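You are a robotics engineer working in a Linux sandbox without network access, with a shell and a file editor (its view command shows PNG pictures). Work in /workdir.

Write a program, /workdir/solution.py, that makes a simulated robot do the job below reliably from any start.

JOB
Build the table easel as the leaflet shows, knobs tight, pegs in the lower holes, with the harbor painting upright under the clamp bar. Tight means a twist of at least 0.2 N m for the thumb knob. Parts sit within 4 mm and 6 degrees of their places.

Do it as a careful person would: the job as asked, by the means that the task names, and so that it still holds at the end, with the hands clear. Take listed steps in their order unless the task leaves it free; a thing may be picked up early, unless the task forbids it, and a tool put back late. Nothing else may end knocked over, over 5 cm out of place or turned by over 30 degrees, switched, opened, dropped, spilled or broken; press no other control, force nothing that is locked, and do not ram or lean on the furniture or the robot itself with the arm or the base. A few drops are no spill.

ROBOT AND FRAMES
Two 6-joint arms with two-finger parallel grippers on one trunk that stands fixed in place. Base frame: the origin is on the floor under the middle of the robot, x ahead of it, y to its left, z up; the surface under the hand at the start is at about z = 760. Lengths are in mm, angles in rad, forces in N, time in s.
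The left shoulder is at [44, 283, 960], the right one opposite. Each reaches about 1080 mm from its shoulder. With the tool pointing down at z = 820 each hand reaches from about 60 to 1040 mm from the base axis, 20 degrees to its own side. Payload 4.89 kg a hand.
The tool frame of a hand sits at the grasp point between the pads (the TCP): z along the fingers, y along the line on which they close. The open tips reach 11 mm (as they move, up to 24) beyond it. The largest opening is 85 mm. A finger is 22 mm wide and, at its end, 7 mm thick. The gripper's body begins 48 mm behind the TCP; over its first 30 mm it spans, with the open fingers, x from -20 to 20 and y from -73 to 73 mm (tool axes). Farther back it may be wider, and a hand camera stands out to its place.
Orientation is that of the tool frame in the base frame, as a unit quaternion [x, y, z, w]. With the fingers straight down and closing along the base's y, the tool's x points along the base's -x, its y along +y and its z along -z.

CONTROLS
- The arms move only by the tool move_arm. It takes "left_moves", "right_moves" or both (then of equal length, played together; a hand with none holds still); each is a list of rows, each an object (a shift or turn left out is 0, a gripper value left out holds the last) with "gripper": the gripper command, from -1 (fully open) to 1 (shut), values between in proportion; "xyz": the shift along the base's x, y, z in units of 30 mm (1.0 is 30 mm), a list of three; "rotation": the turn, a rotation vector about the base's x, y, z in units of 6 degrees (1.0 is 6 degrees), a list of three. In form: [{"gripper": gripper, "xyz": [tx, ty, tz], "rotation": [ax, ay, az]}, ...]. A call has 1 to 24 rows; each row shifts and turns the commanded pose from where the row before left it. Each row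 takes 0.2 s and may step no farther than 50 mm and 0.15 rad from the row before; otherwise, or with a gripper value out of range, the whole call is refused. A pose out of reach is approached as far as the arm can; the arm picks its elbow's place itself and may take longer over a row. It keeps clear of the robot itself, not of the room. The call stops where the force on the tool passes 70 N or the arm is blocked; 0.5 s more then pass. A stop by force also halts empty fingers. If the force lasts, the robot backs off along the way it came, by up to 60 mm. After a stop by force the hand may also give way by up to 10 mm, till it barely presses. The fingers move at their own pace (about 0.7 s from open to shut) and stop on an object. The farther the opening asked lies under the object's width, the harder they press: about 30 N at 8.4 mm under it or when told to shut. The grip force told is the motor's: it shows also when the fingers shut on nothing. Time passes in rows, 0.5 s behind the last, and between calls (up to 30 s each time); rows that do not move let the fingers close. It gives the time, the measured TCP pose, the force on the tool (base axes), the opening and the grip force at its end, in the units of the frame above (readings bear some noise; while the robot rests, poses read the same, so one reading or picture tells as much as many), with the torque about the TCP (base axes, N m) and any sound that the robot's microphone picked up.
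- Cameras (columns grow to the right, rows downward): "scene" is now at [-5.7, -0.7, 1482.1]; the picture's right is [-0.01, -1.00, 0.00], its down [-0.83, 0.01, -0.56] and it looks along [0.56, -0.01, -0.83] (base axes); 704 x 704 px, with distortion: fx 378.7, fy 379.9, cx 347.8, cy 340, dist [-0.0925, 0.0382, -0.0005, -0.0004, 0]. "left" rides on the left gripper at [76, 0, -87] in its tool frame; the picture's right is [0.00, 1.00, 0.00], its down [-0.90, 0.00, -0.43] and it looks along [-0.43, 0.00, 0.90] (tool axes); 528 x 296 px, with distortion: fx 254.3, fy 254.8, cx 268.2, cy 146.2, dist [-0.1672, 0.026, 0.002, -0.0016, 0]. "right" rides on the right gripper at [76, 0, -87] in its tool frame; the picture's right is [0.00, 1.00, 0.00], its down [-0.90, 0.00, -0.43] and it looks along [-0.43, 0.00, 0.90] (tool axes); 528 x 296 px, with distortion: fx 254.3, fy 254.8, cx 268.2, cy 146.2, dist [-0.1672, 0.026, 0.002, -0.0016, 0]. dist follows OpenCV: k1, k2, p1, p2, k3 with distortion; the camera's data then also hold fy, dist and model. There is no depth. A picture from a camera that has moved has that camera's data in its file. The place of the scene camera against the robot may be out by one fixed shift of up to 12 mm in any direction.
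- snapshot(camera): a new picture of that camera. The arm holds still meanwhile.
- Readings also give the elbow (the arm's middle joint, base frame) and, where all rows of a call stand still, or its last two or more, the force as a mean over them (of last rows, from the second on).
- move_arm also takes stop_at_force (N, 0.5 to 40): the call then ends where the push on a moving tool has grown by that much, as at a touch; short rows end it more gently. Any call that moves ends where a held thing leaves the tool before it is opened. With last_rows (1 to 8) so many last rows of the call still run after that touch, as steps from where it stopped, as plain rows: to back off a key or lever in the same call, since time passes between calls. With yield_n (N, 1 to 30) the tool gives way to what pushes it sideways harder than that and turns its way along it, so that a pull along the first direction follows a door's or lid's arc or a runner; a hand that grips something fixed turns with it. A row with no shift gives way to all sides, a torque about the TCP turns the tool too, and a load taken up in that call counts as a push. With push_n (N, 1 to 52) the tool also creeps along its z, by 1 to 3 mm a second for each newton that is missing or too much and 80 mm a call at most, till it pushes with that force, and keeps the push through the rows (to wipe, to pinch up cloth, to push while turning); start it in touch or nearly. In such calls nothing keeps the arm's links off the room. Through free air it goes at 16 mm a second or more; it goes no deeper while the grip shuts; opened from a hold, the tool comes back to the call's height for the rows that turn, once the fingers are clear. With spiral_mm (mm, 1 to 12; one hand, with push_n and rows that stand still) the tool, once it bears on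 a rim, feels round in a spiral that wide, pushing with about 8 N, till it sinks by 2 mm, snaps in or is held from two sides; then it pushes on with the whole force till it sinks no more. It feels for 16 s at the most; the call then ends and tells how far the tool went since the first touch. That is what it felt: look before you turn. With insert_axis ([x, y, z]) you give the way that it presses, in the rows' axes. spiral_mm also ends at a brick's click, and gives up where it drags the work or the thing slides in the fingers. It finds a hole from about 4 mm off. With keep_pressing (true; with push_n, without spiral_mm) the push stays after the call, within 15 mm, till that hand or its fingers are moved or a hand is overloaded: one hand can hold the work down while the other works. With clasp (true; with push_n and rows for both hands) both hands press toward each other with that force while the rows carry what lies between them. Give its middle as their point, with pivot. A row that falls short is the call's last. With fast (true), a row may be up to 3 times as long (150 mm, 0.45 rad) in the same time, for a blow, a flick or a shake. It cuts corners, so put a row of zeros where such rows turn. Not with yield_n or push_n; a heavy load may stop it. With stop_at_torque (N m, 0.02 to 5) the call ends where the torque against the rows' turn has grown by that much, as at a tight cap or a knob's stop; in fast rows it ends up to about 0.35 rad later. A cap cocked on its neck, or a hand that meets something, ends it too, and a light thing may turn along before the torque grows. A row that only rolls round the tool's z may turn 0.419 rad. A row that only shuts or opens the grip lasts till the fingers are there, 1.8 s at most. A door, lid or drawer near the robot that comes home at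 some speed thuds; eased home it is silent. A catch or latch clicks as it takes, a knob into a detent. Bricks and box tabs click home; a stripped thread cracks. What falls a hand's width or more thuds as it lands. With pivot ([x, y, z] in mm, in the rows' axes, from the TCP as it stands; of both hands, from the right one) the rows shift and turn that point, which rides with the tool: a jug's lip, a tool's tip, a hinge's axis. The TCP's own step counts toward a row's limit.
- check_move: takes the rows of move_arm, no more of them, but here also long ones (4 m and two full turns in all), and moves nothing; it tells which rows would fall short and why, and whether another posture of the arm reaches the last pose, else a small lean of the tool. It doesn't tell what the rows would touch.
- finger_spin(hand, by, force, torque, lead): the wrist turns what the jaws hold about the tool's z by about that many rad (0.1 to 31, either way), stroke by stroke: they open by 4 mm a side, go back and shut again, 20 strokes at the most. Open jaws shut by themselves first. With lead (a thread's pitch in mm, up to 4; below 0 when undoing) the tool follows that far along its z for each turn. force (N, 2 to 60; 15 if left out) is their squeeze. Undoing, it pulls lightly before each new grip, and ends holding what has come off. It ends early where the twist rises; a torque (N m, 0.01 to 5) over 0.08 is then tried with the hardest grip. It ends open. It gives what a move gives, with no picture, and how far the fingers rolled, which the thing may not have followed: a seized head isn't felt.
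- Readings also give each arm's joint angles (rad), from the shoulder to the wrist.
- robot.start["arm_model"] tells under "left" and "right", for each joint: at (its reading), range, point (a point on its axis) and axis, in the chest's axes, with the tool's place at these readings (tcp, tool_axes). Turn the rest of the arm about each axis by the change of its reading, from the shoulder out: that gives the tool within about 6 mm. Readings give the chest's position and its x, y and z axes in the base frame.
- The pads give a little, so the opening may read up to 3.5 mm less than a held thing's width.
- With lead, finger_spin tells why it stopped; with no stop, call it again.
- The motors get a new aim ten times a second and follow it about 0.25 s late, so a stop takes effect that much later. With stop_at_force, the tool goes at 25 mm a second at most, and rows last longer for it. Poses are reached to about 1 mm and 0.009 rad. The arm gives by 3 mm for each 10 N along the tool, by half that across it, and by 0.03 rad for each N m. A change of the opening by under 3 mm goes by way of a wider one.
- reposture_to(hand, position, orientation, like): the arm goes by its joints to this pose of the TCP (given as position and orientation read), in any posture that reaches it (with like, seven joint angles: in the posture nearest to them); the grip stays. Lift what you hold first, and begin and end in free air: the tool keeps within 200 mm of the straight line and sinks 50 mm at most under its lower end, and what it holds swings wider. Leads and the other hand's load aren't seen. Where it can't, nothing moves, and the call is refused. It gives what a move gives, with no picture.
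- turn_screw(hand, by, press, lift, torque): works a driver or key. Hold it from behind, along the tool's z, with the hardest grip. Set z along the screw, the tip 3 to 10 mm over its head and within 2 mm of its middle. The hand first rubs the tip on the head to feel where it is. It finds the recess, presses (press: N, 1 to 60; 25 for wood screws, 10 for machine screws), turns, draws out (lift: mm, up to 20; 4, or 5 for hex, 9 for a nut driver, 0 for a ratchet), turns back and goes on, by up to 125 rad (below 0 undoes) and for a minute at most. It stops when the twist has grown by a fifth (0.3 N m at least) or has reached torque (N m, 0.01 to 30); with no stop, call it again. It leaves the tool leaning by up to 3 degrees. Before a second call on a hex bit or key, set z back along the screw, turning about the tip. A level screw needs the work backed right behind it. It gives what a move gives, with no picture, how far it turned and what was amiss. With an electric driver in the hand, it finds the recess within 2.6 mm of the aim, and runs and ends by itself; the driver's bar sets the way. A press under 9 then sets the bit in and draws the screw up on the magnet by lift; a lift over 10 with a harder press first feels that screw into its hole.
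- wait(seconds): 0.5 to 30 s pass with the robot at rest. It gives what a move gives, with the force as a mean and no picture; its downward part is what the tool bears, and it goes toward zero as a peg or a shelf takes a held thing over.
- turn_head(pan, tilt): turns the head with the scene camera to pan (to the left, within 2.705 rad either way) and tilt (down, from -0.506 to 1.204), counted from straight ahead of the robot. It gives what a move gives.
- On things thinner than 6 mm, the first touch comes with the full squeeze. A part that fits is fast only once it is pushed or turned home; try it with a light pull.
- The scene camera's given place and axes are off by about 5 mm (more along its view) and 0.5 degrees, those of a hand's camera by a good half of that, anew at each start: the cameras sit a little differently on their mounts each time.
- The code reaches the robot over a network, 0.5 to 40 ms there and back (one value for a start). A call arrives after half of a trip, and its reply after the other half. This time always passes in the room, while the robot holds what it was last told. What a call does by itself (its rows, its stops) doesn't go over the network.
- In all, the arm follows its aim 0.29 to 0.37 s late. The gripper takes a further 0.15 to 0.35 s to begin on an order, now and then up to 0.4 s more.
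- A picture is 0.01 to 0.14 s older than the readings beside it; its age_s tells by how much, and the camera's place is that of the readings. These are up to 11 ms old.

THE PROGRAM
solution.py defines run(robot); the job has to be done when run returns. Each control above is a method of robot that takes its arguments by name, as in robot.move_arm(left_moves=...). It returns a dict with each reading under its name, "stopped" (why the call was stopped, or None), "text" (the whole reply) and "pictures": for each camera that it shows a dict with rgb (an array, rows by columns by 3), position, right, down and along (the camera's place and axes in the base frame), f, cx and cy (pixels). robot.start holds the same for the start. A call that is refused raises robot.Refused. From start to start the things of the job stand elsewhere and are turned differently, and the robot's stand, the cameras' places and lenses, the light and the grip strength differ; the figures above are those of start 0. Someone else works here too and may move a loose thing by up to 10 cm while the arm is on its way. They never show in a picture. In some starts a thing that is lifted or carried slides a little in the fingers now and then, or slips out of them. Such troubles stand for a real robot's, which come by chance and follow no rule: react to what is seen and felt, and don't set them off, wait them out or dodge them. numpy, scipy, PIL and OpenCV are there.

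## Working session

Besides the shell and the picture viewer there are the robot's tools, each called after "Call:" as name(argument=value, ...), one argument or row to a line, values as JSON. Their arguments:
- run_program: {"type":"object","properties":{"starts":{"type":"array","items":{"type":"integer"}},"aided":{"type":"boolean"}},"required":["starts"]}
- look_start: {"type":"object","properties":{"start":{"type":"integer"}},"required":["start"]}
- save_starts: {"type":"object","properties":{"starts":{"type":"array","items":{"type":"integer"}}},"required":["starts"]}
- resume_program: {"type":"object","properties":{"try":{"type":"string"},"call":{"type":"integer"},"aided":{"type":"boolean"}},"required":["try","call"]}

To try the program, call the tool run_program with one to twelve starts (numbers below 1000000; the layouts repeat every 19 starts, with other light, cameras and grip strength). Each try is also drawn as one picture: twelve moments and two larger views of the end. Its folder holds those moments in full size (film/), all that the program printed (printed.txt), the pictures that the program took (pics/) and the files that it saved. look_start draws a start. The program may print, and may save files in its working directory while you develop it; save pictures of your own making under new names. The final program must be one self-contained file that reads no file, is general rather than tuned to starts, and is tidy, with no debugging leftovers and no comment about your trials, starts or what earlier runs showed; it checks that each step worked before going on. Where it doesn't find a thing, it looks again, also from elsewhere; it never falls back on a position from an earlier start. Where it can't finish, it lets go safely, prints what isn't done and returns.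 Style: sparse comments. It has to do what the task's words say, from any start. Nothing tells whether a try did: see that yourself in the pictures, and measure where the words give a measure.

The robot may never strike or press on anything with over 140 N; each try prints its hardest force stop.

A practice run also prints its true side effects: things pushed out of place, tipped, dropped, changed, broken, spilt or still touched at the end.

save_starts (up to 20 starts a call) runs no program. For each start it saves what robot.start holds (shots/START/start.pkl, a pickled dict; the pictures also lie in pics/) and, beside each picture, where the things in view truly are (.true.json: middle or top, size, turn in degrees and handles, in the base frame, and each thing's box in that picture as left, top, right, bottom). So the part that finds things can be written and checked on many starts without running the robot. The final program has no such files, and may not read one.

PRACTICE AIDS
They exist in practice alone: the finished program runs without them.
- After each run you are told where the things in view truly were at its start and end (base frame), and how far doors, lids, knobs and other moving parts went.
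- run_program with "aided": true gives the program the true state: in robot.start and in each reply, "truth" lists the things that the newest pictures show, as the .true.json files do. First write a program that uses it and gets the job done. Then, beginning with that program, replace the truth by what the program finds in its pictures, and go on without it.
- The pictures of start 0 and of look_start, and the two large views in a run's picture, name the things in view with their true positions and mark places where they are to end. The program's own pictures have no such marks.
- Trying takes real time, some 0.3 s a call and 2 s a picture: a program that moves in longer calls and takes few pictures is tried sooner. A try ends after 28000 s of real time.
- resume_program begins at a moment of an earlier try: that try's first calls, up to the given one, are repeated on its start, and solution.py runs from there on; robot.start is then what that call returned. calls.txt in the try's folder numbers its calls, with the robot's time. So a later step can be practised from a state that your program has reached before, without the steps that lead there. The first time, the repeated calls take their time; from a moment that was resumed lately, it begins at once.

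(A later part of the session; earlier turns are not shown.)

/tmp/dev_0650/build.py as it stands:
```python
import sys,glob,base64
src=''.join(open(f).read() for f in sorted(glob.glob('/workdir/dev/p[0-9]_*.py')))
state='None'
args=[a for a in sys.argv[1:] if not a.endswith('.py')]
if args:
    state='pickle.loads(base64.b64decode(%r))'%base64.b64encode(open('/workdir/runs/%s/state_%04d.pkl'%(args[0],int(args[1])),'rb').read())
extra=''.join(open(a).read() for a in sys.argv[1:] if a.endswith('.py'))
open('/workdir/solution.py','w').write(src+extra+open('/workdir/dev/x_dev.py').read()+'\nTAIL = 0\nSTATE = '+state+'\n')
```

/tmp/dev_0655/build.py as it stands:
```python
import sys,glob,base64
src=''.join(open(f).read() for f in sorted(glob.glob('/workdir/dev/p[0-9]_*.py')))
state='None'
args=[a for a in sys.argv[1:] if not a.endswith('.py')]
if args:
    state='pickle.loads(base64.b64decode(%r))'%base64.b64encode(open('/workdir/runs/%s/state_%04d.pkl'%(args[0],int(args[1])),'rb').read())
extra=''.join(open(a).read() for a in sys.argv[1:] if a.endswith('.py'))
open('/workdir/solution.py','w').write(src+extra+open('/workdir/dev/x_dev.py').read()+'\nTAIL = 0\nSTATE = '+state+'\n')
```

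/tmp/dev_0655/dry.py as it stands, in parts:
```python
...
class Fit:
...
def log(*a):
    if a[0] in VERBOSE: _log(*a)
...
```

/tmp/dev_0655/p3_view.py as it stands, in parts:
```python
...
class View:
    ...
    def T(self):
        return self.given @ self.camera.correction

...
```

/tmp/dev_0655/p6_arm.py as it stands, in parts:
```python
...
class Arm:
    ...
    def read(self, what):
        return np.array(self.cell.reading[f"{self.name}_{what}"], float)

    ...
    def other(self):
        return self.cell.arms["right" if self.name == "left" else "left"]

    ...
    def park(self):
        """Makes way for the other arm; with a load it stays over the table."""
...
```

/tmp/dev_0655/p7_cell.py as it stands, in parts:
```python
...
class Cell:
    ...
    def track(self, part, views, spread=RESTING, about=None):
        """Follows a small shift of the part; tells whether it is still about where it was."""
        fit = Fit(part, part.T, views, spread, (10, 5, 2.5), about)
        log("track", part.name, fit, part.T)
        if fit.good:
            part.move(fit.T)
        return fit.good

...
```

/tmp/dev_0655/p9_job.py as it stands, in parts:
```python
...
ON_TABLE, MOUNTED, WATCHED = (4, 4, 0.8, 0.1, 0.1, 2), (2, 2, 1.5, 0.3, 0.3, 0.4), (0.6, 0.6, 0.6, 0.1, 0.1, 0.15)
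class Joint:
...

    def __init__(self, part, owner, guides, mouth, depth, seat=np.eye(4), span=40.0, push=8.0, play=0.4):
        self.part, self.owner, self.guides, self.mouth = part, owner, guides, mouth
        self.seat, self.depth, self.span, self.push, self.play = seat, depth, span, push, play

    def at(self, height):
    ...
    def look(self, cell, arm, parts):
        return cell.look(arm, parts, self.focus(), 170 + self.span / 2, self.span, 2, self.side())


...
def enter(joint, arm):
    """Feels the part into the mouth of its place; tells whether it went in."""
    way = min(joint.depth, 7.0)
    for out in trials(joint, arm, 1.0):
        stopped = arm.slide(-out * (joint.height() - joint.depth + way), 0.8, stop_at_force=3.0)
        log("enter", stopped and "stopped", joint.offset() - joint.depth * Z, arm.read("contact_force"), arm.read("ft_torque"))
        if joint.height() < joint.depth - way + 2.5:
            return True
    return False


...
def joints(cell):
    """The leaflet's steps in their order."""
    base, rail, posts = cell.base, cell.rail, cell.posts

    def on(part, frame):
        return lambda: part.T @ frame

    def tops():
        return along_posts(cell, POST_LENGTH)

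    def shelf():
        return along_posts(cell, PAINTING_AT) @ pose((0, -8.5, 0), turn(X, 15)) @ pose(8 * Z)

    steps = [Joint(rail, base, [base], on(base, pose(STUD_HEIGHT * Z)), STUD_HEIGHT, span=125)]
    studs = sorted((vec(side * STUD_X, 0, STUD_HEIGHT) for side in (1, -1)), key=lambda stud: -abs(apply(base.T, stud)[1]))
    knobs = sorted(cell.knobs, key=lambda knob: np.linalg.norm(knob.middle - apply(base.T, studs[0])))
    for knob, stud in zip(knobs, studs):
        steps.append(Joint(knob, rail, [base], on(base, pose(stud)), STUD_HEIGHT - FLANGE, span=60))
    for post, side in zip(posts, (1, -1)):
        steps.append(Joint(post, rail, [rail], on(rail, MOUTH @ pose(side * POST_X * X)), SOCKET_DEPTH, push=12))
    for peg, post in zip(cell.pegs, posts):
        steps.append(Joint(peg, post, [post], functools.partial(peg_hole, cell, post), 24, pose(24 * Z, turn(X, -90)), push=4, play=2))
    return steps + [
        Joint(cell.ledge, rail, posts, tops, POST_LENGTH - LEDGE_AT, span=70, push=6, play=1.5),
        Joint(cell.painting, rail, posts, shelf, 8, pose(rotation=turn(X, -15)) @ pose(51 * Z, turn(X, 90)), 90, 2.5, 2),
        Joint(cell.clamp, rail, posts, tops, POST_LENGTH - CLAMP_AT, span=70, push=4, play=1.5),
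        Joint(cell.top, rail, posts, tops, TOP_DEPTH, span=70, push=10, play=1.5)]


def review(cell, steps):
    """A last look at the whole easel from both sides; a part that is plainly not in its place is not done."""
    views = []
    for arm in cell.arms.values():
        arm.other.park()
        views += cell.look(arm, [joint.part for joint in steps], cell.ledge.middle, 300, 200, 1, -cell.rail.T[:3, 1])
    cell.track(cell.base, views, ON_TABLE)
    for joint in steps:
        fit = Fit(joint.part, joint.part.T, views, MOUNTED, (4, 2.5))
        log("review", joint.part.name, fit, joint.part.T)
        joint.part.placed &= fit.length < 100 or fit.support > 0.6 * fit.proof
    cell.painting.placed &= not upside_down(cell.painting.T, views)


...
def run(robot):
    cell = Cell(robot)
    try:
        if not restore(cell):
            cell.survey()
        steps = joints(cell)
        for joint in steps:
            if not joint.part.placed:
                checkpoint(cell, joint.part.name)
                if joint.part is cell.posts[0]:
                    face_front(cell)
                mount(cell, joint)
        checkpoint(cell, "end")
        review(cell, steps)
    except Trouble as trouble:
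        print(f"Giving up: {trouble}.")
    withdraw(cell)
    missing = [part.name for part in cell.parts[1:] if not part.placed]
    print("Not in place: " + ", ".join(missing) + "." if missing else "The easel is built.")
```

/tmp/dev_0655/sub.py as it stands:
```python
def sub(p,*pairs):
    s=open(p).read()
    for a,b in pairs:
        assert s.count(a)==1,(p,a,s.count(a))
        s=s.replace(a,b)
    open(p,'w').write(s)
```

```bash
cd /workdir; cat dev/p8_grasp.py
```

```text
# ---------------------------------------------------------------- choosing grasps

NARROW, RELEASE, ENOUGH = 6.0, 8.0, 4.0
Choice = collections.namedtuple("Choice", "worth arm grasp symmetry")


def lowest(values):
    """The least of the slacks, or the first that is too small."""
    least = 9.0
    for value in values:
        least = min(least, value)
        if least < ENOUGH:
            break
    return least


def taking_slack(arm, T, grasp, things, leeway):
    tool = T @ grasp.T if grasp.scoop is None else shifted(T @ grasp.scoop, 1.5 * Z)
    width = grasp.width + grasp.opening
    stations = [(tool, width), (tool, grasp.width), (backed(tool, 25), width), (backed(tool, 60), 85),
                (shifted(tool, 50 * Z), grasp.width)]
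    return lowest(arm.slack(T, things, w) + leeway for T, w in stations)


def setting_slack(arm, path, grasp, things):
    tools = [T @ grasp.T for T in path]
    stations = [(backed(tools[-1], d), grasp.width + RELEASE) for d in (0, 30, 60)]
    return lowest(arm.slack(T, things, w) for T, w in stations + [(T, grasp.width) for T in tools[:-1]])


def best_symmetry(arm, part, grasp, slack, T):
    """The way round that suits the arm best, for a part that looks the same in several."""
    options = []
    for S in part.shape.symmetries:
        room = slack(S)
        if room >= ENOUGH:
            q = arm.chain.solve(T @ S @ (grasp.T if grasp.scoop is None else grasp.scoop))
            strain = 0.6 if q is None else 0.3 * abs(q[5]) + 2 * max(0.0, 0.6 - arm.chain.margin(q))
            options.append(Choice(room / 5 - strain - 0.005 * max(0.0, -arm.side * T[1, 3]), arm, grasp, S))
    return max(options, key=lambda choice: choice.worth, default=None)


def way_to_take(cell, part, arm, grasp):
    things = cell.obstacles(without=[part]) + arm.other.parked
    for opening, drawback in ((grasp.opening, 0.0), (NARROW, 2.0))[:2 if grasp.scoop is None else 1]:
        tried = grasp._replace(opening=opening)
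        if hand_slack(grasp.T, part.shape.solid, grasp.width + opening) >= 2:
            choice = best_symmetry(arm, part, tried, lambda S: taking_slack(arm, part.T @ S, tried, things, part.leeway), part.T)
            if choice:
                failures = sum(hand is arm and np.less(gap(T, grasp.T), (15, 20)).all() for hand, T in part.failures)
                return choice._replace(worth=choice.worth - drawback - failures)
    return None


def way_to_set(cell, part, arm, grasp, path):
    if part.shape is KNOB and grasp.T[2, 2] > -0.95:
        return None
    things = cell.obstacles(without=[part]) + arm.other.parked
    return best_symmetry(arm, part, grasp._replace(scoop=None),
                         lambda S: setting_slack(arm, [T @ S for T in path], grasp, things), path[-1])


def plan_direct(cell, part, path):
    """The best grasp with which one hand can both take the part and set it; else None."""
    best, best_worth = None, -np.inf
    for grasp, arm in itertools.product(part.shape.grasps, cell.arms.values()):
        if 3.4 - grasp.cost < best_worth:
            break
        taking = way_to_take(cell, part, arm, grasp)
        setting = taking and way_to_set(cell, part, arm, grasp, path)
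        if setting and taking.worth + setting.worth - grasp.cost > best_worth:
            best, best_worth = taking, taking.worth + setting.worth - grasp.cost
    return best


def hands_slack(first, second):
    """The room between two hands on one part, while one comes and the other goes."""
    return lowest(hand_slack(backed(a.T, d), hand_solid(round(b.width)).at(b.T), a.width + RELEASE)
                  for a, b in ((first, second), (second, first)) for d in (0, 25, 60))


def meeting_places(cell, part, giver, first, second):
    """Poses of the part in the air at which both arms can hold it, best first."""
    things, arms, options = cell.obstacles(without=[part]), (giver, giver.other), []
    random = np.random.default_rng(0)
    for rotation in Rotation.random(2500, random).as_matrix():
        T = lying(part.shape, apply(cell.leaflet.T, random.uniform([-380, -225, 100], [380, -110, 330])), rotation)
        tools = T @ first.T, T @ second.T
        if all(tool[2, 2] < 0.35 and tool[0, 2] > -0.5 for tool in tools):
            joints = [arm.chain.solve(tool) for arm, tool in zip(arms, tools)]
            margin = min(0.6, *(arm.chain.margin(q) for arm, q in zip(arms, joints)))
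            if margin > 0.25:
                strain = (T[2, 3] - TABLE) / 600 + gap(T, part.T)[0] / 1500 + 0.05 * sum(abs(q[5]) for q in joints)
                options.append((margin - strain, T, joints))
    places = []
    for _, T, joints in sorted(options, key=lambda option: -option[0]):
        if len(places) < 4 and part.shape.solid.at(T).distance(things) > 30:
            links = [sum(arm.links(q), Boxes()).grown(18) for arm, q in zip(arms, joints)]
            if lowest(arm.slack(backed(T @ grasp.T, d), things.grown(18) + other, 85) for d in (0, 70)
                      for arm, grasp, other in zip(arms, (first, second), links[::-1])) > 8:
                places.append(T)
    return places


def plan_handover(cell, part, path):
    """A grasp to take the part, one for the other hand that suits its place, and where the hands may meet."""
    pairs, grasps = [], part.shape.grasps
    for giver in cell.arms.values():
        if cell.holder(part):
            takings = [Choice(0.0, giver, giver.grasp, np.eye(4))] if giver.held else []
        else:
            takings = filter(None, (way_to_take(cell, part, giver, grasp) for grasp in grasps))
        settings = filter(None, (way_to_set(cell, part, giver.other, grasp, path) for grasp in grasps if grasp.scoop is None))
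        for taking, setting in itertools.product(takings, settings):
            worth = taking.worth + setting.worth - taking.grasp.cost - setting.grasp.cost
            for S in part.shape.symmetries[::max(1, len(part.shape.symmetries) // 4)]:
                pairs.append((worth, taking, setting.grasp._replace(T=S @ setting.grasp.T)))
    pairs.sort(key=lambda pair: -pair[0])
    roomy = ((worth + room / 5, taking, second) for worth, taking, second in pairs
             if (room := hands_slack(taking.grasp, second)) >= ENOUGH)
    for _, taking, second in sorted(itertools.islice(roomy, 30), key=lambda pair: -pair[0])[:10]:
        places = meeting_places(cell, part, taking.arm, taking.grasp, second)
        if places:
            return taking, second, places
    return None


def plan_relay(cell, part, path):
    """A grasp to take the part, and places to put it down from which a hand can finish; else None."""
    grasps, arms, here, things = part.shape.grasps, cell.arms.values(), part.T, cell.obstacles(without=[part])
    takings = filter(None, (way_to_take(cell, part, arm, grasp) for grasp in grasps for arm in arms))
    suited = [(arm, grasp) for arm in arms
              for grasp in itertools.islice((g for g in grasps if way_to_set(cell, part, arm, g, path)), 4)]
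    for taking in sorted(takings, key=lambda choice: choice.grasp.cost - choice.worth)[:4]:
        rotations, places = resting_rotations(part.shape, inv(taking.grasp.T), 1), []
        for T in itertools.islice(free_places(cell, part, rotations[:3], vec(cell.base.middle[0], 0, TABLE), 16), 200):
            part.T = T
            if (len(places) < 3 and setting_slack(taking.arm, [shifted(T, 45 * Z), T], taking.grasp, things) >= ENOUGH
                    and any(way_to_take(cell, part, arm, grasp) for arm, grasp in suited)):
                places.append(T)
            part.T = here
        if places:
            return taking, places
    return None


def free_places(cell, part, rotations, near, room):
    """Poses in which the part would lie free on the table, on a board or on the back of the base, nearest first."""
    table = pose(vec(*cell.leaflet.T[:2, 3], TABLE), turn(Z, heading(cell.leaflet.T[:3, 0])))
    surfaces = [(table, (-560, 560), (-300 if part is cell.base else -275, -15))]
    if part is not cell.base:
        surfaces.append((cell.base.T, (-130, 130), (20, 86)))
        surfaces += [(T @ pose(8 * Z), (-140, 140), (-117, 117)) for T in cell.boards]
    spots = [(spot, frame, x, y) for frame, x, y in surfaces for spot in apply(frame, level_grid(x, y, 0, 11.0).reshape(-1, 3))]
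    things, solid = cell.obstacles(without=[part], table=False), part.solid().at(inv(part.T))
    for (spot, frame, x, y), rotation in itertools.product(sorted(spots, key=lambda s: np.linalg.norm(s[0] - near)), rotations):
        T = lying(part.shape, spot, rotation)
        corners = solid.at(inv(frame) @ T).corners()
        low, high = corners.min(0), corners.max(0)
        if x[0] < low[0] and high[0] < x[1] and y[0] < low[1] and high[1] < y[1]:
            space = box((low[0] - room, high[0] + room), (low[1] - room, high[1] + room), (3, 70), frame)
            if space.distance(things, 1.0) > 0:
                yield shifted(T, -low[2] * Z)


def resting_rotations(shape, grip, attitudes=2):
    """The ways to lay a held part down, those first in which the hand comes most nearly from above."""
    options = []
    for attitude, yaw in itertools.product(shape.attitudes[:attitudes], range(0, 360, 45)):
        rotation = min((turn(Z, yaw) @ attitude @ S[:3, :3] for S in shape.symmetries), key=lambda R: R[2] @ grip[2, :3])
        tool = rotation @ grip[:3, :3].T
        options.append((tool[2, 2] + 0.2 * tool[0, 0], rotation))
    return [rotation for _, rotation in sorted(options, key=lambda option: option[0])[:6]]


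# ---------------------------------------------------------------- taking and putting down

STEADY, SLID = (1.2, 0.4, 1.2, 0.4, 0.7, 0.4), (3, 0.6, 3, 0.7, 5, 0.7)


def check_grip(arm, views):
    """Measures how the part lies in the hand."""
    part, pad = arm.held, inv(arm.grip) @ pose((0, 0, 15))
    starts = [np.eye(4)] + [small(np.r_[x, 0, z, 0, np.radians(tilt), 0]) for x, z, tilt in (
        (0, 6, 0), (6, 0, 0), (-6, 0, 0), (0, 0, 8), (0, 0, -8))]
    fit = Fit(part, part.T, views, STEADY, (6, 3, 2.5), pad)
    slid = max((Fit(part, part.T @ pad @ D @ inv(pad), views, SLID, (12, 6, 3, 2.5), pad) for D in starts),
               key=lambda fit: fit.merit)
    if slid.merit > fit.merit + 15 + 0.03 * fit.length:
        log("slid", fit.merit, slid.merit)
        fit = slid
    log("grip", part.name, fit, part.T)
    if fit.good:
        arm.grip = inv(arm.tool) @ fit.T
        part.move(fit.T)
        if part.shape is PAINTING and upside_down(part.T, views):
            arm.grip, part.T = arm.grip @ HALF_TURN, part.T @ HALF_TURN
            raise Trouble("the painting is held upside down")


def stays_put(cell, arm, part):
    """A last look before the fingers get near; tells whether the part is still there."""
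    fit = Fit(part, part.T, cell.snap(arm), (0.7, 0.7, 0.4, 0.7, 0.7, 0.7), (6, 3, 2.5))
    log("last look", part.name, fit, part.T)
    if fit.good:
        part.move(fit.T)
    return not fit.refuted


def pinch(arm, part, grasp):
    """Brings the fingers around the part and shuts them; tells whether they hold it as meant."""
    tool = part.T @ grasp.T
    arm.settle(backed(tool, 28))
    stopped = arm.slide(28 * tool[:3, 2], 2.5, stop_at_force=4.0)
    log("descent", stopped and "stopped", gap(arm.tool, tool))
    if gap(arm.tool, tool)[0] > 3.0:
        return False
    if stopped:
        arm.slide(-1.5 * tool[:3, 2])
    else:
        arm.settle(tool, within=0.7)
    width = arm.shut()
    log("shut", width, grasp.width, arm.read("contact_force"))
    if not max(0.8, grasp.width - 4.0) < width < grasp.width + 2.0:
        arm.open_to(max(width, grasp.width) + grasp.opening)
        return False
    arm.held, arm.held_width = part, width
    arm.grip = shifted(inv(grasp.T), apply(inv(arm.tool), tool[:3, 3]) * (1, 0, 1))
    return True


def scoop(arm, part, grasp):
    """Slips one finger under a thin thing's edge, pinches it and swings it up; tells whether it came along."""
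    tool = part.T @ grasp.scoop
    inward = unit(tool[:3, 2] * (1, 1, 0))
    arm.settle(shifted(tool, 5 * Z - 10 * inward))
    stopped = arm.slide(-7.5 * Z, 0.5, stop_at_force=2.0)
    log("scoop down", stopped and "stopped", arm.tool[:3, 3] - tool[:3, 3], arm.read("contact_force"))
    arm.slide(0.8 * Z)
    stopped = arm.slide(inward * (1.5 + (tool[:3, 3] - arm.tool[:3, 3]) @ inward), 1.0, stop_at_force=4.0)
    log("scoop in", stopped and "stopped", arm.tool[:3, 3] - tool[:3, 3], arm.read("contact_force"))
    arm.cell.snap(arm, arm.other)
    log("scoop shut", arm.shut(), arm.read("contact_force"))
    arm.slide(75 * Z + 18 * inward, 4.0)
    width = float(arm.read("width"))
    log("scoop up", width, arm.read("contact_force"))
    if width < 0.8:
        arm.open_to(SCOOP_OPENING)
        return False
    arm.held, arm.held_width, arm.grip = part, min(width, grasp.width), inv(grasp.T)
    return True


def take(cell, arm, part, grasp):
    """Takes a lying part; tells whether the hand has it."""
    meant = grasp.T if grasp.scoop is None else grasp.scoop
    arm.other.park()
    arm.open_to(85)
    arm.travel(backed(part.T @ meant, 60))
    if not stays_put(cell, arm, part):
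        return False
    arm.open_to(grasp.width + grasp.opening)
    arm.glide(backed(part.T @ meant, 32))
    if stays_put(cell, arm, part) and (pinch if grasp.scoop is None else scoop)(arm, part, grasp):
        return True
    arm.slide(-45 * arm.tool[:3, 2], 8.0)
    return False


def lift(arm, height=50.0):
    arm.slide(8 * Z, 3.0, stop_at_force=25.0)
    arm.slide((height - 8) * Z, 12.0)


def let_go(arm):
    arm.held = None
    arm.open_to(arm.width + RELEASE + 1)
    arm.slide(-20 * arm.tool[:3, 2], 4.0, stop_at_force=10.0)
    arm.slide(-40 * arm.tool[:3, 2], 15.0)


def hand_over(cell, giver, grasp, places):
    part, taker = giver.held, giver.other
    if not giver.travel_to_any([T @ inv(giver.grip) for T in places]):
        raise Trouble(f"the {part.name} cannot be handed over")
    for _ in range(3):
        views = cell.look(taker, [part], part.middle, 200, 80)
        check_grip(giver, views + cell.snap(giver))
        taker.travel(backed(part.T @ grasp.T, 75))
        check_grip(giver, views[-1:] + cell.snap(giver, taker))
        taker.open_to(grasp.width + RELEASE + 2)
        if pinch(taker, part, grasp._replace(opening=RELEASE)):
            let_go(giver)
            return taker
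        taker.slide(-70 * taker.tool[:3, 2], 8.0)
    raise Trouble(f"the {part.name} could not be handed over")


def show_face(cell, arm):
    """Rolls over a painting that lay on its face, to see which way up it is held."""
    part = arm.held
    if not arm.travel_to_any([shifted(arm.tool, up * Z) @ pose(rotation=turn(Z, roll))
                              for up in (40, 130) for roll in (180, 150, 210, 125)]):
        raise Trouble("the painting cannot be turned over")
    check_grip(arm, cell.look(arm.other, [part], part.middle, 220, 80, 2, part.T[:3, 2]) + cell.snap(arm))
    arm.other.park()


def pick_up(cell, part, taking):
    part.T = part.T @ taking.symmetry
    face_down = part.shape is PAINTING and part.T[2, 2] < 0
    log("plan", part.name, taking.arm.name, taking.worth, taking.grasp.cost, taking.grasp.opening, taking.grasp.T)
    part.failures.append((taking.arm, taking.grasp.T))
    if not take(cell, taking.arm, part, taking.grasp):
        return False
    lift(taking.arm)
    part.failures.pop()
    checkpoint(cell, "lifted " + part.name)
    if face_down:
        show_face(cell, taking.arm)
    return True


def fetch(cell, part, path):
    """Gets the part into a hand with a grasp that suits the path to its place; gives that hand."""
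    if arm := cell.holder(part):
        if way_to_set(cell, part, arm, arm.grasp, path):
            return arm
        if plan := plan_handover(cell, part, path):
            arm.other.park()
            return hand_over(cell, arm, *plan[1:])
        free_hands(cell)
    for _ in range(6):
        cell.inspect(part)
        part.leeway = 0.0
        if not takeable(cell, part):
            part.leeway = ENOUGH
        if len(part.failures) >= 3:
            dislodge(cell, part)
        elif taking := plan_direct(cell, part, path):
            if pick_up(cell, part, taking):
                return taking.arm
        elif plan := plan_handover(cell, part, path):
            taking, second, places = plan
            if pick_up(cell, part, taking):
                return hand_over(cell, taking.arm, second, places)
        elif plan := plan_relay(cell, part, path):
            taking, places = plan
            if pick_up(cell, part, taking):
                set_down(cell, taking.arm, places)
        else:
            dislodge(cell, part)
    raise Trouble(f"the {part.name} could not be taken")


def set_down(cell, arm, places):
    """Puts the held part down at the first of the places that the hand can reach."""
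    part, grasp = arm.held, arm.grasp
    things = cell.obstacles(without=[part])
    fingers = (pads(arm.width) + linkage(arm.width)).at(grasp.T)
    places = (shifted(T, max(0.0, TABLE + 4.5 - fingers.at(T).corners()[:, 2].min()) * Z) for T in places)
    suitable = (T for T in places if setting_slack(arm, [shifted(T, 45 * Z), T], grasp, things) >= ENOUGH)
    if not arm.travel_to_any([shifted(T @ grasp.T, 45 * Z) for T in itertools.islice(suitable, 6)]):
        raise Trouble(f"there is no place to put the {part.name} down")
    arm.slide(-54 * Z, 2.0, stop_at_force=3.0 if part.shape is not BASE else 9.0)
    let_go(arm)


def free_hands(cell, keep=None):
    """Draws the hands back from where they were stopped, and puts down what they hold but the part to keep."""
    for arm in cell.arms.values():
        part = arm.held
        if part and part is not keep:
            set_down(cell, arm, free_places(cell, part, resting_rotations(part.shape, arm.grip), part.middle, 14))
        elif not part and arm.clearance(arm.tool, cell.obstacles()) < 16:
            arm.open_to(max(arm.width, arm.held_width + RELEASE))
            arm.slide(-60 * arm.tool[:3, 2], 4.0, stop_at_force=10.0)


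# ---------------------------------------------------------------- parts that lie badly

NUDGE = 45.0


def takeable(cell, part):
    return any(way_to_take(cell, part, arm, grasp) for grasp in part.shape.grasps for arm in cell.arms.values())


def strokes(cell, part):
    """Hands, places for their shut fingers and the directions in which they can push the part from there."""
    solid, things = part.solid(), cell.obstacles(without=[part])
    levels = solid.corners()[:, 2]
    heights = max(levels.min() + 1.5, part.middle[2] - 6), levels.max() - 5
    leans = [np.eye(3)] + [turn(axis, lean) for lean in (20, 40) for axis in (X, -X, Y, -Y)]
    inward, ways = apply(cell.leaflet.T, (0, -170, 0))[0] - part.middle[0], []
    for way in (turn(Z, yaw) @ X for yaw in range(0, 360, 20)):
        overlap = max(0.0, *(-solid.at(pose(share * NUDGE * way + 2 * Z)).distance(things) for share in (0.2, 0.6, 1)))
        astray = abs(inward - NUDGE * way[0])
        if overlap < 12 and astray < max(120, abs(inward)) and all(way @ barred < 0.9 for barred in part.barred[-3:]):
            ways.append((overlap + astray / 15, way))
    for _, way in sorted(ways, key=lambda option: option[0]):
        for height, lean, aside, arm, side in itertools.product(heights, leans, (0, 8, -8), cell.arms.values(), (1, -1)):
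            tool = pose(part.middle + aside * np.cross(Z, way), lean @ axes(side * way, -Z))
            tool = shifted(tool, (height - pads(0).at(tool).corners()[:, 2].min()) * Z)
            while (room := hand_solid(0).at(tool).distance(solid)) < 3:
                tool = shifted(tool, (room - 4) * way)
            head_on = pads(0).at(shifted(tool, (room + 5) * way)).distance(solid) < -2.5
            if head_on and lowest(arm.slack(backed(shifted(tool, share * NUDGE * way), back), things + arm.other.parked, 0)
                                  for share in (0, 0.5, 1.1) for back in (0, 40)) >= ENOUGH:
                yield arm, tool, way
                break


def nudge(part, arm, tool, way):
    arm.other.park()
    arm.open_to(0)
    arm.travel(backed(tool, 40))
    arm.settle(backed(tool, 15))
    if arm.slide(15 * tool[:3, 2], 1.5, stop_at_force=3.0):
        arm.slide(Z)
    if arm.slide((NUDGE + 4) * way, 2.5, stop_at_force=2.4):
        part.barred.append(way)
    log("nudge", part.name, part.barred, arm.tool[:3, 3] - tool[:3, 3], arm.read("contact_force"))
    part.move(shifted(part.T, max(0.0, (arm.tool[:3, 3] - tool[:3, 3]) @ way - 4) * way))
    arm.slide(-3 * way)
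    arm.slide(-40 * tool[:3, 2], 8.0)


def frees(cell, part, shift):
    here = part.T
    part.move(shifted(here, shift))
    free = takeable(cell, part)
    part.move(here)
    return free


def hindrance(cell, part):
    """A loose neighbour but for which the part could be taken, or else the one that hems it in; else None."""
    gaps = {other: other.solid().distance(part.solid(), 120) for other in cell.known([part, cell.base, cell.painting])}
    neighbours = sorted((other for other in gaps if gaps[other] < 120), key=gaps.get)
    for other in neighbours:
        other.lost = True
        helps = takeable(cell, part)
        other.lost = False
        if helps:
            return other
    return next((other for other in neighbours if gaps[other] < 25), None)


def dislodge(cell, part):
    """Changes the lie of a part that cannot be taken as it is, or moves a neighbour out of the way."""
    log("dislodge", part.name, part.T)
    part.failures, part.leeway = [], 0.0
    options = list(strokes(cell, part))
    stroke = next((stroke for stroke in options if frees(cell, part, NUDGE * stroke[2])), None)
    if stroke is None and (other := hindrance(cell, part)):
        cell.inspect(other)
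        if plan := plan_relay(cell, other, [other.T]):
            if pick_up(cell, other, plan[0]):
                set_down(cell, plan[0].arm, plan[1])
            return
    if not options:
        raise Trouble(f"the {part.name} cannot be grasped where it lies")
    nudge(part, *(stroke or options[0]))
```

```bash
cd /workdir; for d in runs/017_start*; do echo $d; grep -h "review" $d/printed.txt | awk '{printf "%s ", $4; for(i=5;i<=NF;i++) if($i=="sup") printf "%s/%s/%s | ", $(i+1), $(i+3), $(i+5)}'; echo; done
```

```text
runs/017_start21
socket 0.39/0.36/410 | knob 0.71/0.69/162 | knob 0.81/0.80/180 | post 0.70/0.70/107 | post 0.58/0.56/86 | peg 0.58/0.52/67 | peg 0.56/0.51/66 | ledge 0.53/0.48/628 | painting 0.48/0.31/897 | clamp 0.77/0.72/561 | top 0.81/0.81/120 | 
runs/017_start23
socket 0.39/0.36/458 | knob 0.78/0.76/167 | knob 0.84/0.83/179 | post 0.64/0.63/113 | post 0.59/0.58/104 | peg 0.54/0.43/70 | peg 0.43/0.38/68 | ledge 0.60/0.57/628 | painting 0.51/0.45/908 | clamp 0.88/0.71/560 | top 0.87/0.86/120 | 
runs/017_start24
socket 0.40/0.36/409 | knob 0.70/0.64/135 | knob 0.89/0.89/184 | post 0.71/0.71/107 | post 0.59/0.57/81 | peg 0.66/0.61/64 | peg 0.63/0.58/56 | ledge 0.54/0.44/634 | painting 0.54/0.48/970 | clamp 0.86/0.75/645 | top 0.80/0.79/118 | 
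runs/017_start26
socket 0.39/0.37/426 | knob 0.77/0.72/175 | knob 0.80/0.77/175 | post 0.66/0.65/105 | post 0.23/0.16/279 | peg 0.58/0.51/64 | peg 0.52/0.48/67 | ledge 0.69/0.67/636 | painting 0.38/0.20/939 | clamp 0.82/0.56/661 | top 0.79/0.71/218 | 
runs/017_start28
socket 0.44/0.42/425 | knob 0.86/0.84/141 | knob 0.83/0.81/175 | post 0.76/0.75/105 | post 0.62/0.59/101 | peg 0.51/0.49/71 | peg 0.55/0.49/70 | ledge 0.59/0.51/622 | painting 0.45/0.42/914 | clamp 0.90/0.88/608 | top 0.89/0.84/184 | 
runs/017_start29
socket 0.39/0.35/423 | knob 0.79/0.76/137 | knob 0.83/0.81/154 | post 0.64/0.64/104 | post 0.60/0.59/90 | peg 0.49/0.42/84 | peg 0.46/0.38/82 | ledge 0.59/0.58/636 | painting 0.54/0.52/624 | clamp 0.75/0.74/548 | top 0.93/0.92/84 | 
runs/017_start30
socket 0.46/0.42/413 | knob 0.81/0.80/173 | knob 0.81/0.76/174 | post 0.72/0.72/103 | post 0.51/0.51/102 | peg 0.49/0.41/70 | peg 0.53/0.50/66 | ledge 0.62/0.59/634 | painting 0.53/0.51/888 | clamp 0.89/0.72/575 | top 0.90/0.90/223 | 
runs/017_start36
socket 0.38/0.34/431 | knob 0.83/0.81/174 | knob 0.81/0.80/175 | post 0.20/0.14/260 | post 0.55/0.54/86 | peg 0.43/0.39/66 | peg 0.52/0.44/60 | ledge 0.71/0.71/660 | painting 0.47/0.41/925 | clamp 0.87/0.61/589 | top 0.94/0.91/37 | 
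```

```bash
cd /workdir; for d in runs/017_start*; do echo $d; awk '/checkpoint aligned/{name=$0; sub(/.*aligned /,"",name)} / enter | home /{ if (name=="post") print name, $0}' $d/printed.txt | cut -c1-130; done | head -120
```

```text
runs/017_start21
post [312 887s] enter stopped [ 0.33  0.86 -3.59] [-1.  -0.8  1.3] [0.   0.07 0.  ]
post [318 896s] enter stopped [ 1.24  0.25 -5.11] [ 0.3 -0.4 -0.5] [-0.05 -0.03  0.04]
post [320 903s] home stopped [ 1.37  0.62 -1.38] [ 2.4 -0.4 -0.4] [ 0.   -0.08  0.08]
post [383 1020s] enter stopped [-0.32  0.59 -3.51] [0.4 0.6 1. ] [ 0.02 -0.03 -0.03]
post [389 1029s] enter stopped [ 0.17  0.31 -3.65] [1.3 0.5 0.2] [ 0.09 -0.14 -0.02]
post [395 1037s] enter stopped [-0.11  0.07 -3.73] [ 0.7 -0.3  0.5] [ 0.04  0.04 -0.06]
post [401 1045s] enter stopped [-0.38  0.27 -3.6 ] [ 0.  -0.1  0. ] [ 0.    0.05 -0.01]
post [407 1054s] enter stopped [-0.44  0.03 -3.67] [ 0.7 -0.1  0. ] [ 0.   -0.04 -0.05]
post [413 1062s] enter stopped [-0.72  0.02 -3.87] [ 0.9 -0.5 -0.2] [-0.01 -0.17 -0.05]
post [417 1068s] enter stopped [-0.31 -0.23 -3.8 ] [1.3 1.2 1.2] [ 0.16 -0.11 -0.07]
post [423 1076s] enter stopped [-0.09 -0.38 -3.91] [0.3 0.1 0.7] [0.05 0.01 0.02]
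post [429 1084s] enter stopped [ 0.28  0.74 -2.89] [-0.4  0.  -0.9] [ 0.11  0.07 -0.02]
post [435 1093s] enter stopped [-0.48  1.62 -3.74] [-0.1  1.   0.4] [ 0.04  0.09 -0.03]
post [438 1098s] enter stopped [-0.74  1.5  -3.89] [-0.1  0.   0.9] [ 0.   -0.05 -0.06]
post [444 1106s] enter stopped [-1.08  1.22 -4.33] [ 0.  -0.7  0.6] [-0.06  0.01 -0.03]
post [450 1114s] enter stopped [-1.36  1.04 -4.05] [1.7 0.  0.3] [ 0.04 -0.25 -0.03]
post [456 1123s] enter stopped [-1.26  0.   -4.74] [ 0.9  1.  -0.8] [-0.01 -0.18 -0.06]
post [457 1124s] home stopped [-1.55 -1.   30.8 ] [ 0.8  0.4 -0.9] [ 0.09 -0.23 -0.11]
post [460 1132s] home stopped [-1.38  1.01  7.6 ] [ 3.1 -0.4 -0.4] [ 0.05 -0.23 -0.03]
post [462 1136s] home stopped [-1.49  1.01  6.08] [ 0.9 -0.9  0.2] [-0.02  0.02 -0.01]
post [464 1141s] home None [-1.69  1.24  3.87] [ 3.8  0.6 19.3] [ 0.11 -0.03 -0.08]
runs/017_start23
post [290 863s] enter stopped [ 1.4   0.03 -4.6 ] [ 0.3 -0.7 -0.3] [-0.15 -0.02  0.02]
post [292 869s] home stopped [1.44 2.28 3.26] [ 2.2 -2.  -0.8] [-0.25 -0.08  0.04]
post [294 874s] home None [ 1.08  1.01 -1.91] [ 4.2 -0.6 10.9] [ 0.01 -0.04  0.01]
post [351 976s] enter None [ 0.86 -0.3  -7.84] [ 0.  -0.4  0. ] [-0.11  0.05 -0.01]
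post [353 982s] home stopped [ 0.88  0.61 -1.49] [1.3 0.  1.4] [-0.08 -0.15 -0.03]
runs/017_start24
post [321 957s] enter stopped [ 0.95 -0.51 -3.7 ] [ 0.5 -1.2 -0.2] [-0.14 -0.08  0.05]
post [325 964s] enter None [ 1.   -0.28 -6.53] [1.9 1.2 0.7] [-0.06 -0.17  0.03]
post [327 971s] home None [ 1.34  1.78 -3.58] [ 6.5 -0.1 15. ] [-0.05 -0.31  0.06]
post [396 1093s] enter None [ 0.83  0.36 -5.73] [ 0.6 -0.2  0.1] [-0.08  0.01 -0.01]
post [398 1099s] home stopped [ 0.97  2.23 -0.55] [1.7 0.  2.3] [ 0.   -0.15 -0.07]
runs/017_start26
post [360 1012s] enter None [ 1.91  0.02 -7.18] [ 1.  -2.2 -0.5] [-0.26 -0.06  0.02]
post [362 1019s] home stopped [ 1.75  2.02 -1.53] [ 2.1 -1.2  0.1] [-0.19 -0.12  0.03]
post [425 1136s] enter stopped [ 0.64 -0.36 -4.07] [0.7 0.7 1. ] [-0.05 -0.04  0.02]
post [429 1142s] enter stopped [ 0.86  0.09 -4.32] [ 0.3 -0.2  0.8] [ 0.03 -0.04  0.04]
post [432 1148s] enter stopped [ 0.91  1.04 -4.42] [ 0.8 -0.7 -0.4] [ 0.   -0.02  0.02]
post [435 1153s] enter stopped [ 0.71  0.92 -3.84] [-0.3 -0.8 -0.9] [-0.11  0.05 -0.01]
post [441 1162s] enter stopped [ 0.86  0.77 -4.17] [ 0.6 -2.1  0.2] [-0.17 -0.07  0.02]
post [447 1170s] enter stopped [ 0.55  0.49 -3.71] [ 1.3 -1.6 -0.2] [-0.11 -0.07  0.04]
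post [453 1179s] enter stopped [ 0.91  0.81 -4.36] [ 1.3 -0.6  0.6] [ 0.   -0.19  0.04]
post [459 1188s] enter stopped [ 1.41  0.69 -4.18] [1.2 0.9 1.9] [ 0.15 -0.03  0.04]
post [465 1196s] enter stopped [ 1.36  0.9  -3.65] [-0.2 -0.7 -0.5] [0.   0.04 0.01]
post [468 1202s] enter stopped [ 1.3   0.98 -4.04] [-0.2  0.8 -0.8] [-0.04  0.04  0.01]
post [474 1210s] enter stopped [ 0.43  1.39 -3.55] [-0.1  0.  -0.2] [-0.08  0.02 -0.02]
post [477 1214s] enter stopped [-2.36  0.76  0.51] [1.2 0.1 0.2] [ 0.02 -0.06 -0.04]
post [483 1222s] enter stopped [-0.57  0.08 -1.17] [-0.1 -1.7 -0.2] [-0.13 -0.02  0.  ]
post [489 1229s] enter stopped [-0.82 -0.54 -1.15] [ 0.4 -1.5 -0.5] [-0.1  -0.13  0.02]
post [495 1237s] enter stopped [-0.55 -0.68 -0.98] [-0.7 -0.4 -0.5] [ 0.    0.03 -0.01]
post [501 1245s] enter stopped [ 0.05 -0.25 -3.05] [0.3 0.4 0.2] [-0.08  0.03 -0.02]
post [507 1253s] enter stopped [ 1.1   0.48 -4.65] [ 0.6 -0.6  0.3] [ 0.   -0.14  0.07]
post [508 1255s] home stopped [ 1.52  0.22 31.  ] [ 0.2 -0.7 -1. ] [-0.02  0.01  0.02]
post [511 1262s] home stopped [ 1.68  0.09 -1.64] [0.4 1.5 1. ] [-0.04 -0.18  0.01]
runs/017_start28
post [357 1045s] enter None [ 1.28  0.74 -5.83] [ 0.  -0.7 -0.4] [-0.06  0.08  0.01]
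post [359 1051s] home None [ 1.09  2.24 -1.51] [ 3.4 -0.6 10.3] [-0.03 -0.09 -0.03]
post [419 1149s] enter None [ 0.18  0.09 -5.76] [-0.7  0.6 -0.4] [-0.02  0.14  0.  ]
post [421 1155s] home stopped [ 0.5   1.59 -1.91] [ 1.6 -0.9  1.3] [0.   0.04 0.03]
runs/017_start29
post [367 1089s] enter stopped [ 0.47 -0.39 -4.52] [0.7 0.9 0.2] [ 0.02 -0.05  0.02]
post [369 1096s] home stopped [ 0.88  1.   -1.16] [ 2.4 -1.6 -0.2] [-0.19 -0.12  0.05]
post [426 1194s] enter stopped [-0.17  0.27 -4.18] [ 0.4 -0.1 -0.1] [-0.02  0.   -0.03]
post [429 1199s] enter stopped [ 0.58  0.65 -4.2 ] [ 0.1  0.3 -1. ] [-0.01  0.02  0.03]
post [435 1207s] enter stopped [ 0.74  0.82 -4.  ] [-0.2 -0.5 -0.1] [-0.01  0.05  0.01]
post [441 1216s] enter stopped [ 0.15  0.76 -4.59] [ 0.4  0.6 -0.1] [0.02 0.03 0.01]
post [443 1222s] home stopped [ 0.09  1.17 -1.1 ] [ 1.8 -0.6  1. ] [-0.05 -0.12 -0.06]
runs/017_start30
post [304 896s] enter None [ 0.66 -0.41 -7.58] [ 0.4 -0.4 -0.3] [-0.12  0.    0.02]
post [306 902s] home stopped [ 0.8  -0.13  1.25] [ 3.4 -1.6 -0.4] [-0.02 -0.13  0.01]
post [367 1007s] enter stopped [ 0.25  0.71 -4.43] [ 0.6  0.8 -1.2] [0.03 0.   0.  ]
post [373 1016s] enter None [ 0.58  0.99 -7.56] [-0.2  1.  -0.5] [ 0.14 -0.05 -0.03]
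post [375 1022s] home stopped [ 0.39  1.06 -0.86] [ 2.5 -0.4  1.6] [-0.02 -0.22 -0.02]
runs/017_start36
post [308 887s] enter None [ 1.13  0.4  -6.73] [ 1.8 -1.6 -0.4] [-0.04 -0.12 -0.01]
post [310 894s] home stopped [ 0.94  1.05 -0.92] [ 1.9  0.9 -0.5] [-0.02 -0.07  0.02]
post [366 1005s] enter stopped [ 0.13  0.1  -4.73] [ 0.6 -1.5  0.7] [-0.04  0.    0.  ]
post [367 1007s] home stopped [-0.09  0.14 30.84] [ 0.   0.3 -0.6] [ 0.   -0.03  0.07]
post [369 1009s] home stopped [-0.2   0.87 30.49] [ 0.2 -0.9 -0.2] [-0.05  0.03 -0.03]
post [372 1016s] home None [ 0.3   1.42 -2.36] [ 3.6 -3.2 13.3] [ 0.01 -0.21  0.05]
```

```bash
cd /workdir; for d in runs/017_start*; do echo $d; awk '/checkpoint aligned/{name=$0; sub(/.*aligned /,"",name); if (name!="post") printf "\n  %s:", name} / enter | home | touch | pull /{ if (name!="post") { s=$0; sub(/^\[[0-9]+ [0-9]+s\] /,"",s); sub(/\].*/,"]",s); gsub(/ +/," ",s); gsub(/stopped/,"S",s); gsub(/None/,"-",s); printf " %s", s}}' $d/printed.txt | cut -c1-260; echo; done | grep -v "^$" | head -100
```

```text
runs/017_start21
  socket rail: enter - [ 0.33 -0.13 -5.59] home S [ 0.4 -0.24 0.2 ]
  knob: touch S [-0.7 0.1 4.53] pull 4.13 [-1.21 -0.24 4.13]
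  knob: touch S [ 0.36 -0.72 5.88] pull 4.38 [-1.22 -0.77 4.39]
  peg: enter - [-0.84 -0.49 -6.58] home S [-0.14 -0.52 -1.92]
  peg: enter S [-0.13 -1.18 -5.34] home S [-0.3 -0.35 -2.69]
  ledge: enter - [-0.28 -0.55 -6.6 ] home S [ 0.1 -1.06 -0.93]
  painting: enter - [ 0.14 -0.29 -7.16] home S [ 0.08 -0.36 -0.11]
  clamp bar: enter - [-0.08 0.15 -7.03] home S [ 0.07 -0.88 -0.33]
  top rail: enter - [ 0.31 -0.06 -5.14] home S [ 0.62 -0.95 0.17]
runs/017_start23
  socket rail: enter - [ 0.36 0.17 -7.26] home S [0.64 0.17 0.34]
  knob: touch S [-0.25 -0.18 4.62] pull 4.02 [0.66 0.11 4.02]
  knob: touch S [ 0.09 -0.53 5.04] pull 4.64 [ 0.45 -0.37 4.74]
  peg: enter - [-0.04 -0.86 -7.1 ] home S [-0.13 -0.66 0.3 ]
  peg: enter - [ 0.03 -0.2 -6.8 ] home S [-0.42 -0.08 -1.54]
  ledge: enter - [ 0.1 -0.49 -7.67] home S [ 1.56 -0.36 0.25]
  painting: enter - [-0.41 -0.03 -7.11] home S [-0.41 -0. -0.71]
  clamp bar: enter - [ 0.05 -0.17 -7.29] home S [-0.22 0.06 -0.11]
  top rail: enter - [ 0.91 -0.56 -7.26] home S [ 0.26 -0.91 0.71]
runs/017_start24
  socket rail: enter S [ 0.39 0.41 -8.01] home S [0.31 0.57 0.36]
  knob: touch S [-0.27 -0.71 4.06] pull 3.86 [-0.22 -0.2 3.56]
  knob: touch S [-0.18 0.63 5. ] pull 4.70 [0.23 1.41 4.71]
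  peg: enter - [-0.08 -0.63 -6.87] home S [-0.21 -0.04 -0.07]
  peg: enter - [-0.48 0.23 -7.11] home S [-0.47 0.07 -0.65]
  ledge: enter - [ 0.37 0.01 -6.99] home S [ 1.13 -1.25 -0.74]
  painting: enter - [-0.06 -0.32 -7.58] home S [-0.15 -0.28 -0.96]
  clamp bar: enter - [-0.69 -1.13 -6.39] home S [-0.36 -0.67 -0.71]
  top rail: enter - [ 0.35 -0.63 -7.58] home S [ 1.17 -1.57 -0.4 ]
runs/017_start26
  socket rail: enter - [-0.37 0.18 -6.96] home S [-0.46 0.29 0.65]
  knob: touch S [-0.22 -0.51 5.34] pull 4.94 [-0.86 0.41 5.04]
  knob: touch S [ 0.51 -0.43 7.7 ] pull 6.80 [-0.12 -0.49 10. ] touch S [2.1 1.04 5.6 ] pull 5.30 [1.6 1.85 5.3 ]
  peg: enter - [-0.3 -0.5 -6.3] home S [-0.17 -0.49 -0.66]
  peg: enter - [-0.01 -0.6 -7.23] home S [-0.46 -0.83 -0.83]
  ledge: enter - [ 0.27 -0.53 -5.55] home S [ 0.59 -1.27 -0.53]
  painting: enter - [ 0.58 -0.38 -6.79] home S [ 0.29 -0.67 -0.66]
  clamp bar: enter - [-0.32 0.08 -6.3 ] home S [ 0.35 -1.03 -0.62]
  top rail: enter - [-0.26 -0.55 -7.07] home S [-0.07 -0.35 0.99]
runs/017_start28
  socket rail: enter - [ 0.51 0.24 -7.37] home S [0.5 0.14 0.23]
  knob: touch S [-0.82 0.08 7.23] pull 5.13 [ 0.44 -0. 5.23]
  knob: touch S [-0.01 0.67 5.93] pull 5.64 [ 0.75 -1.07 5.64]
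  peg: enter - [ 0.46 -0.61 -8.78] home S [ 0.53 -0.25 -0.86]
  peg: enter S [-0.08 -0.16 -5.71] home S [ 0.05 -0.31 -2.58]
  ledge: enter - [-0.23 0.04 -8.47] home S [-1.11 -1.8 -1.06]
  painting: enter - [-0.92 -1.13 -7.04] home S [-0.87 -0.78 -0.16]
  clamp bar: enter - [-0.59 -0.38 -7.47] home S [-0.51 0.03 -0.65]
  top rail: enter - [ 0.61 -0.12 -9.24] home S [ 0.69 -1.42 0.74]
runs/017_start29
  socket rail: enter - [-0.14 -0.46 -7.83] home S [ 0.36 -0.77 1.29]
  knob: touch S [0.01 0.05 5.16] pull 4.86 [0.23 0.09 4.86]
  knob: touch S [ 0.23 -0.16 4.61] pull 4.31 [ 0.3 -0.64 4.31]
  peg: enter - [-0.36 -0.06 -7.28] home S [-0.09 -0.39 -0.76]
  peg: enter S [ 0.38 -0.31 -4.71] home S [ 0.06 -0.24 17.98] home S [-0.02 -0.7 -4.37]
  ledge: enter - [-0.3 -1.07 -6.43] home S [-0.72 -2.03 17.61] home S [-1.04 -2.05 1.05]
  painting: enter - [ 0.45 -0.35 -6.48] home S [ 0.45 -0.24 -0.08]
  clamp bar: enter - [-0.22 -0.59 -7.52] home S [-0.03 0.02 -0.35]
  top rail: enter - [-0.46 0.16 -7.45] home S [-0.43 -1.52 0.31]
runs/017_start30
  socket rail: enter - [-0.4 -1.1 -7.1] home S [-0.07 -1.04 0.29]
  knob: touch S [-0.07 -0.38 6.04] pull 4.14 [-0.41 -0.26 4.14]
  knob: touch S [0.38 0.26 4.75] pull 4.55 [-0.23 0.48 4.55]
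  peg: enter S [ 0.26 -0.56 -4.23] enter S [ 0.88 -0.73 -3.42] enter - [ 0.34 -0.11 -6.85] home S [ 0.26 0.53 -0.76]
  peg: enter - [ 0.11 0.11 -8.32] home S [ 0.49 0.22 -1.8 ]
  ledge: enter - [ 0.03 -0.74 -7.01] home S [ 0.21 -0.78 6.54] home S [ 0.12 -2.08 0.04]
  painting: enter - [-0.81 -1.03 -6.92] home S [-0.1 -1.39 -0.29]
  clamp bar: enter - [-0.24 -1.39 -6.76] home S [ 0.41 -2.12 -0.76]
  top rail: enter - [-0.2 -0.07 -7.77] home S [-0.31 -0.35 0.24]
runs/017_start36
  socket rail: enter - [ 0.92 0.03 -6.92] home S [ 0.25 -0.05 0.88]
  knob: touch S [-0.48 0.2 6.52] pull 5.52 [-0.84 0.42 5.52]
  knob: touch S [ 0.19 -0.09 4.65] pull 4.46 [1.3 0.49 4.46]
  peg: enter - [-0.03 -1.47 -6.56] home S [ 0.13 -0.69 -0.96]
  peg: enter S [ 0.22 -0.29 -4.9 ] home S [ 0.45 -0.2 17.94] home S [-0.12 0.57 -4.19]
  ledge: enter - [-0.61 -0.75 -6.14] home S [ 0.62 -0.59 -0.73]
  painting: enter - [ 0.89 0.02 -7.32] home S [ 0.97 -1.01 -0.54]
  clamp bar: enter - [ 0.9 0.1 -5.96] home S [ 0.94 -0.04 0.34]
  top rail: enter - [-0.64 -1.69 -5.69] home S [-1.38 -1.67 0.79]
```

```bash
cd /workdir; cat > /tmp/edit1.py <<'EOF'
exec(open('dev/sub.py').read())
sub('dev/p9_job.py',
('''span=40.0, push=8.0, play=0.4):
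        self.part, self.owner, self.guides, self.mouth = part, owner, guides, mouth
        self.seat, self.depth, self.span, self.push, self.play = seat, depth, span, push, play
''','''span=40.0, push=8.0, play=0.4, feel=3.0):
        self.part, self.owner, self.guides, self.mouth = part, owner, guides, mouth
        self.seat, self.depth, self.span, self.play = seat, depth, span, play
        self.feel, self.push = feel, push
'''),
('''0.8, stop_at_force=3.0)
        log("enter"''','''0.8, stop_at_force=joint.feel)
        log("enter"'''),
('''SOCKET_DEPTH, push=12))''','''SOCKET_DEPTH, push=13, feel=9))'''),
('''def review(cell, steps):
    """A last look at the whole easel from both sides; a part that is plainly not in its place is not done."""
    views = []
    for arm in cell.arms.values():
        arm.other.park()
        views += cell.look(arm, [joint.part for joint in steps], cell.ledge.middle, 300, 200, 1, -cell.rail.T[:3, 1])
    cell.track(cell.base, views, ON_TABLE)
    for joint in steps:
        fit = Fit(joint.part, joint.part.T, views, MOUNTED, (4, 2.5))
        log("review", joint.part.name, fit, joint.part.T)
        joint.part.placed &= fit.length < 100 or fit.support > 0.6 * fit.proof
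''','''def review(cell):
    """A last look at the whole easel from both sides; a part that is plainly not in its place is not done."""
    views = []
    for arm in cell.arms.values():
        arm.other.park()
        views += cell.look(arm, cell.parts[1:], cell.ledge.middle, 300, 200, 1, -cell.rail.T[:3, 1])
    cell.track(cell.base, views, ON_TABLE)
    for part in (*cell.knobs, *cell.pegs, cell.ledge, cell.painting, cell.clamp, cell.top):
        fit = Fit(part, part.T, views, MOUNTED, (4, 2.5))
        log("review", part.name, fit, part.T)
        part.placed &= fit.length < 50 or fit.support > 0.6 * fit.proof
'''),
('''        steps = joints(cell)
        for joint in steps:
''','''        for joint in joints(cell):
'''),
('''review(cell, steps)
    except''','''review(cell)
    except'''),
)
EOF
python /tmp/edit1.py; cat dev/dry.py | head -40; python dev/build.py; OMP_NUM_THREADS=1 timeout 500 python dev/dry.py 3 | tail -8
```

```text
exec(open('/workdir/dev/off.py').read())
W=pickle.load(open('/workdir/dev/worlds.pkl','rb'))
class Fit:
    good,refuted,merit,length,support,proof=True,False,1,100,1,.4
    def __init__(s,part,start,*a,**k): s.T=start
def identify(part,*a): return Fit(part,part.T)
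_log=log
def log(*a):
    if a[0] in VERBOSE: _log(*a)
VERBOSE=('plan',) if 'v' in sys.argv else ()
def checkpoint(*a): pass
def snap(c,*arms):
    c.robot.rows+=3+3*len(arms)
    return [types.SimpleNamespace(eye=(a.tool@MOUNT)[:3,3]) for a in arms]
Cell.snap=snap
_pinch=pinch
def pinch(arm,part,grasp): arm.want=grasp.width; return _pinch(arm,part,grasp)
def scoop(arm,part,grasp):
    arm.glide(part.T@grasp.scoop); arm.open_to(4); arm.slide(75*Z); arm.held,arm.held_width,arm.grip=part,4,inv(grasp.T); return True
def shut(a): a.open_to(a.want); return a.want
Arm.shut=shut
def drive(j,a): a.slide(-j.mouth()[:3,2]*j.height(),3.); return True
def upside_down(T,v): return False
def catch_thread(j,a): return True
def screw(c,j,a):
    a.other.park(); drive(j,a); a.held=None; a.open_to(40); a.slide(40*Z); return True
_slide=Arm.slide
def slide(a,shift,*x,**k):
    if np.allclose(shift,-54*Z): shift=-45*Z; print('   set down',a.held.name,a.held.middle.round())
    return _slide(a,shift,*x,**k)
Arm.slide=slide
_tta=Arm.travel_to_any
def tta(a,goals):
    t=time.time(); r=_tta(a,goals)
    if not r or time.time()-t>8: print('   travel',a.name,r,len(goals),round(time.time()-t),traceback.extract_stack()[-2].name,traceback.extract_stack()[-3].name)
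    return r
Arm.travel_to_any=tta
_ho=hand_over
def hand_over(c,g,*a):
    r=_ho(c,g,*a); print('   handover',r.held.name,r.held.middle.round()); return r
   handover painting [622. 147. 903.]
3 FAILED at top rail Traceback (most recent call last):
  File "/workdir/dev/dry.py", line 57, in <module>
    review(c,joints(c))
    ~~~~~~^^^^^^^^^^^^^
TypeError: review() takes 1 positional argument but 2 were given
```

```bash
cd /workdir; sed -i 's/review(c,joints(c))/review(c)/' dev/dry.py; (OMP_NUM_THREADS=1 timeout 500 python dev/dry.py 3 | tail -3) & (OMP_NUM_THREADS=1 timeout 500 python dev/dry.py 13 | tail -6); wait; cp -r dev /tmp/dev_0810
```

```text
   handover painting [622. 147. 903.]
3 ok rows 3885 calls 340 cpu 104
   set down knob [789. -11. 835.]
   handover knob [ 661.  208. 1032.]
   handover painting [ 698. -195.  932.]
13 ok rows 4435 calls 373 cpu 140
```

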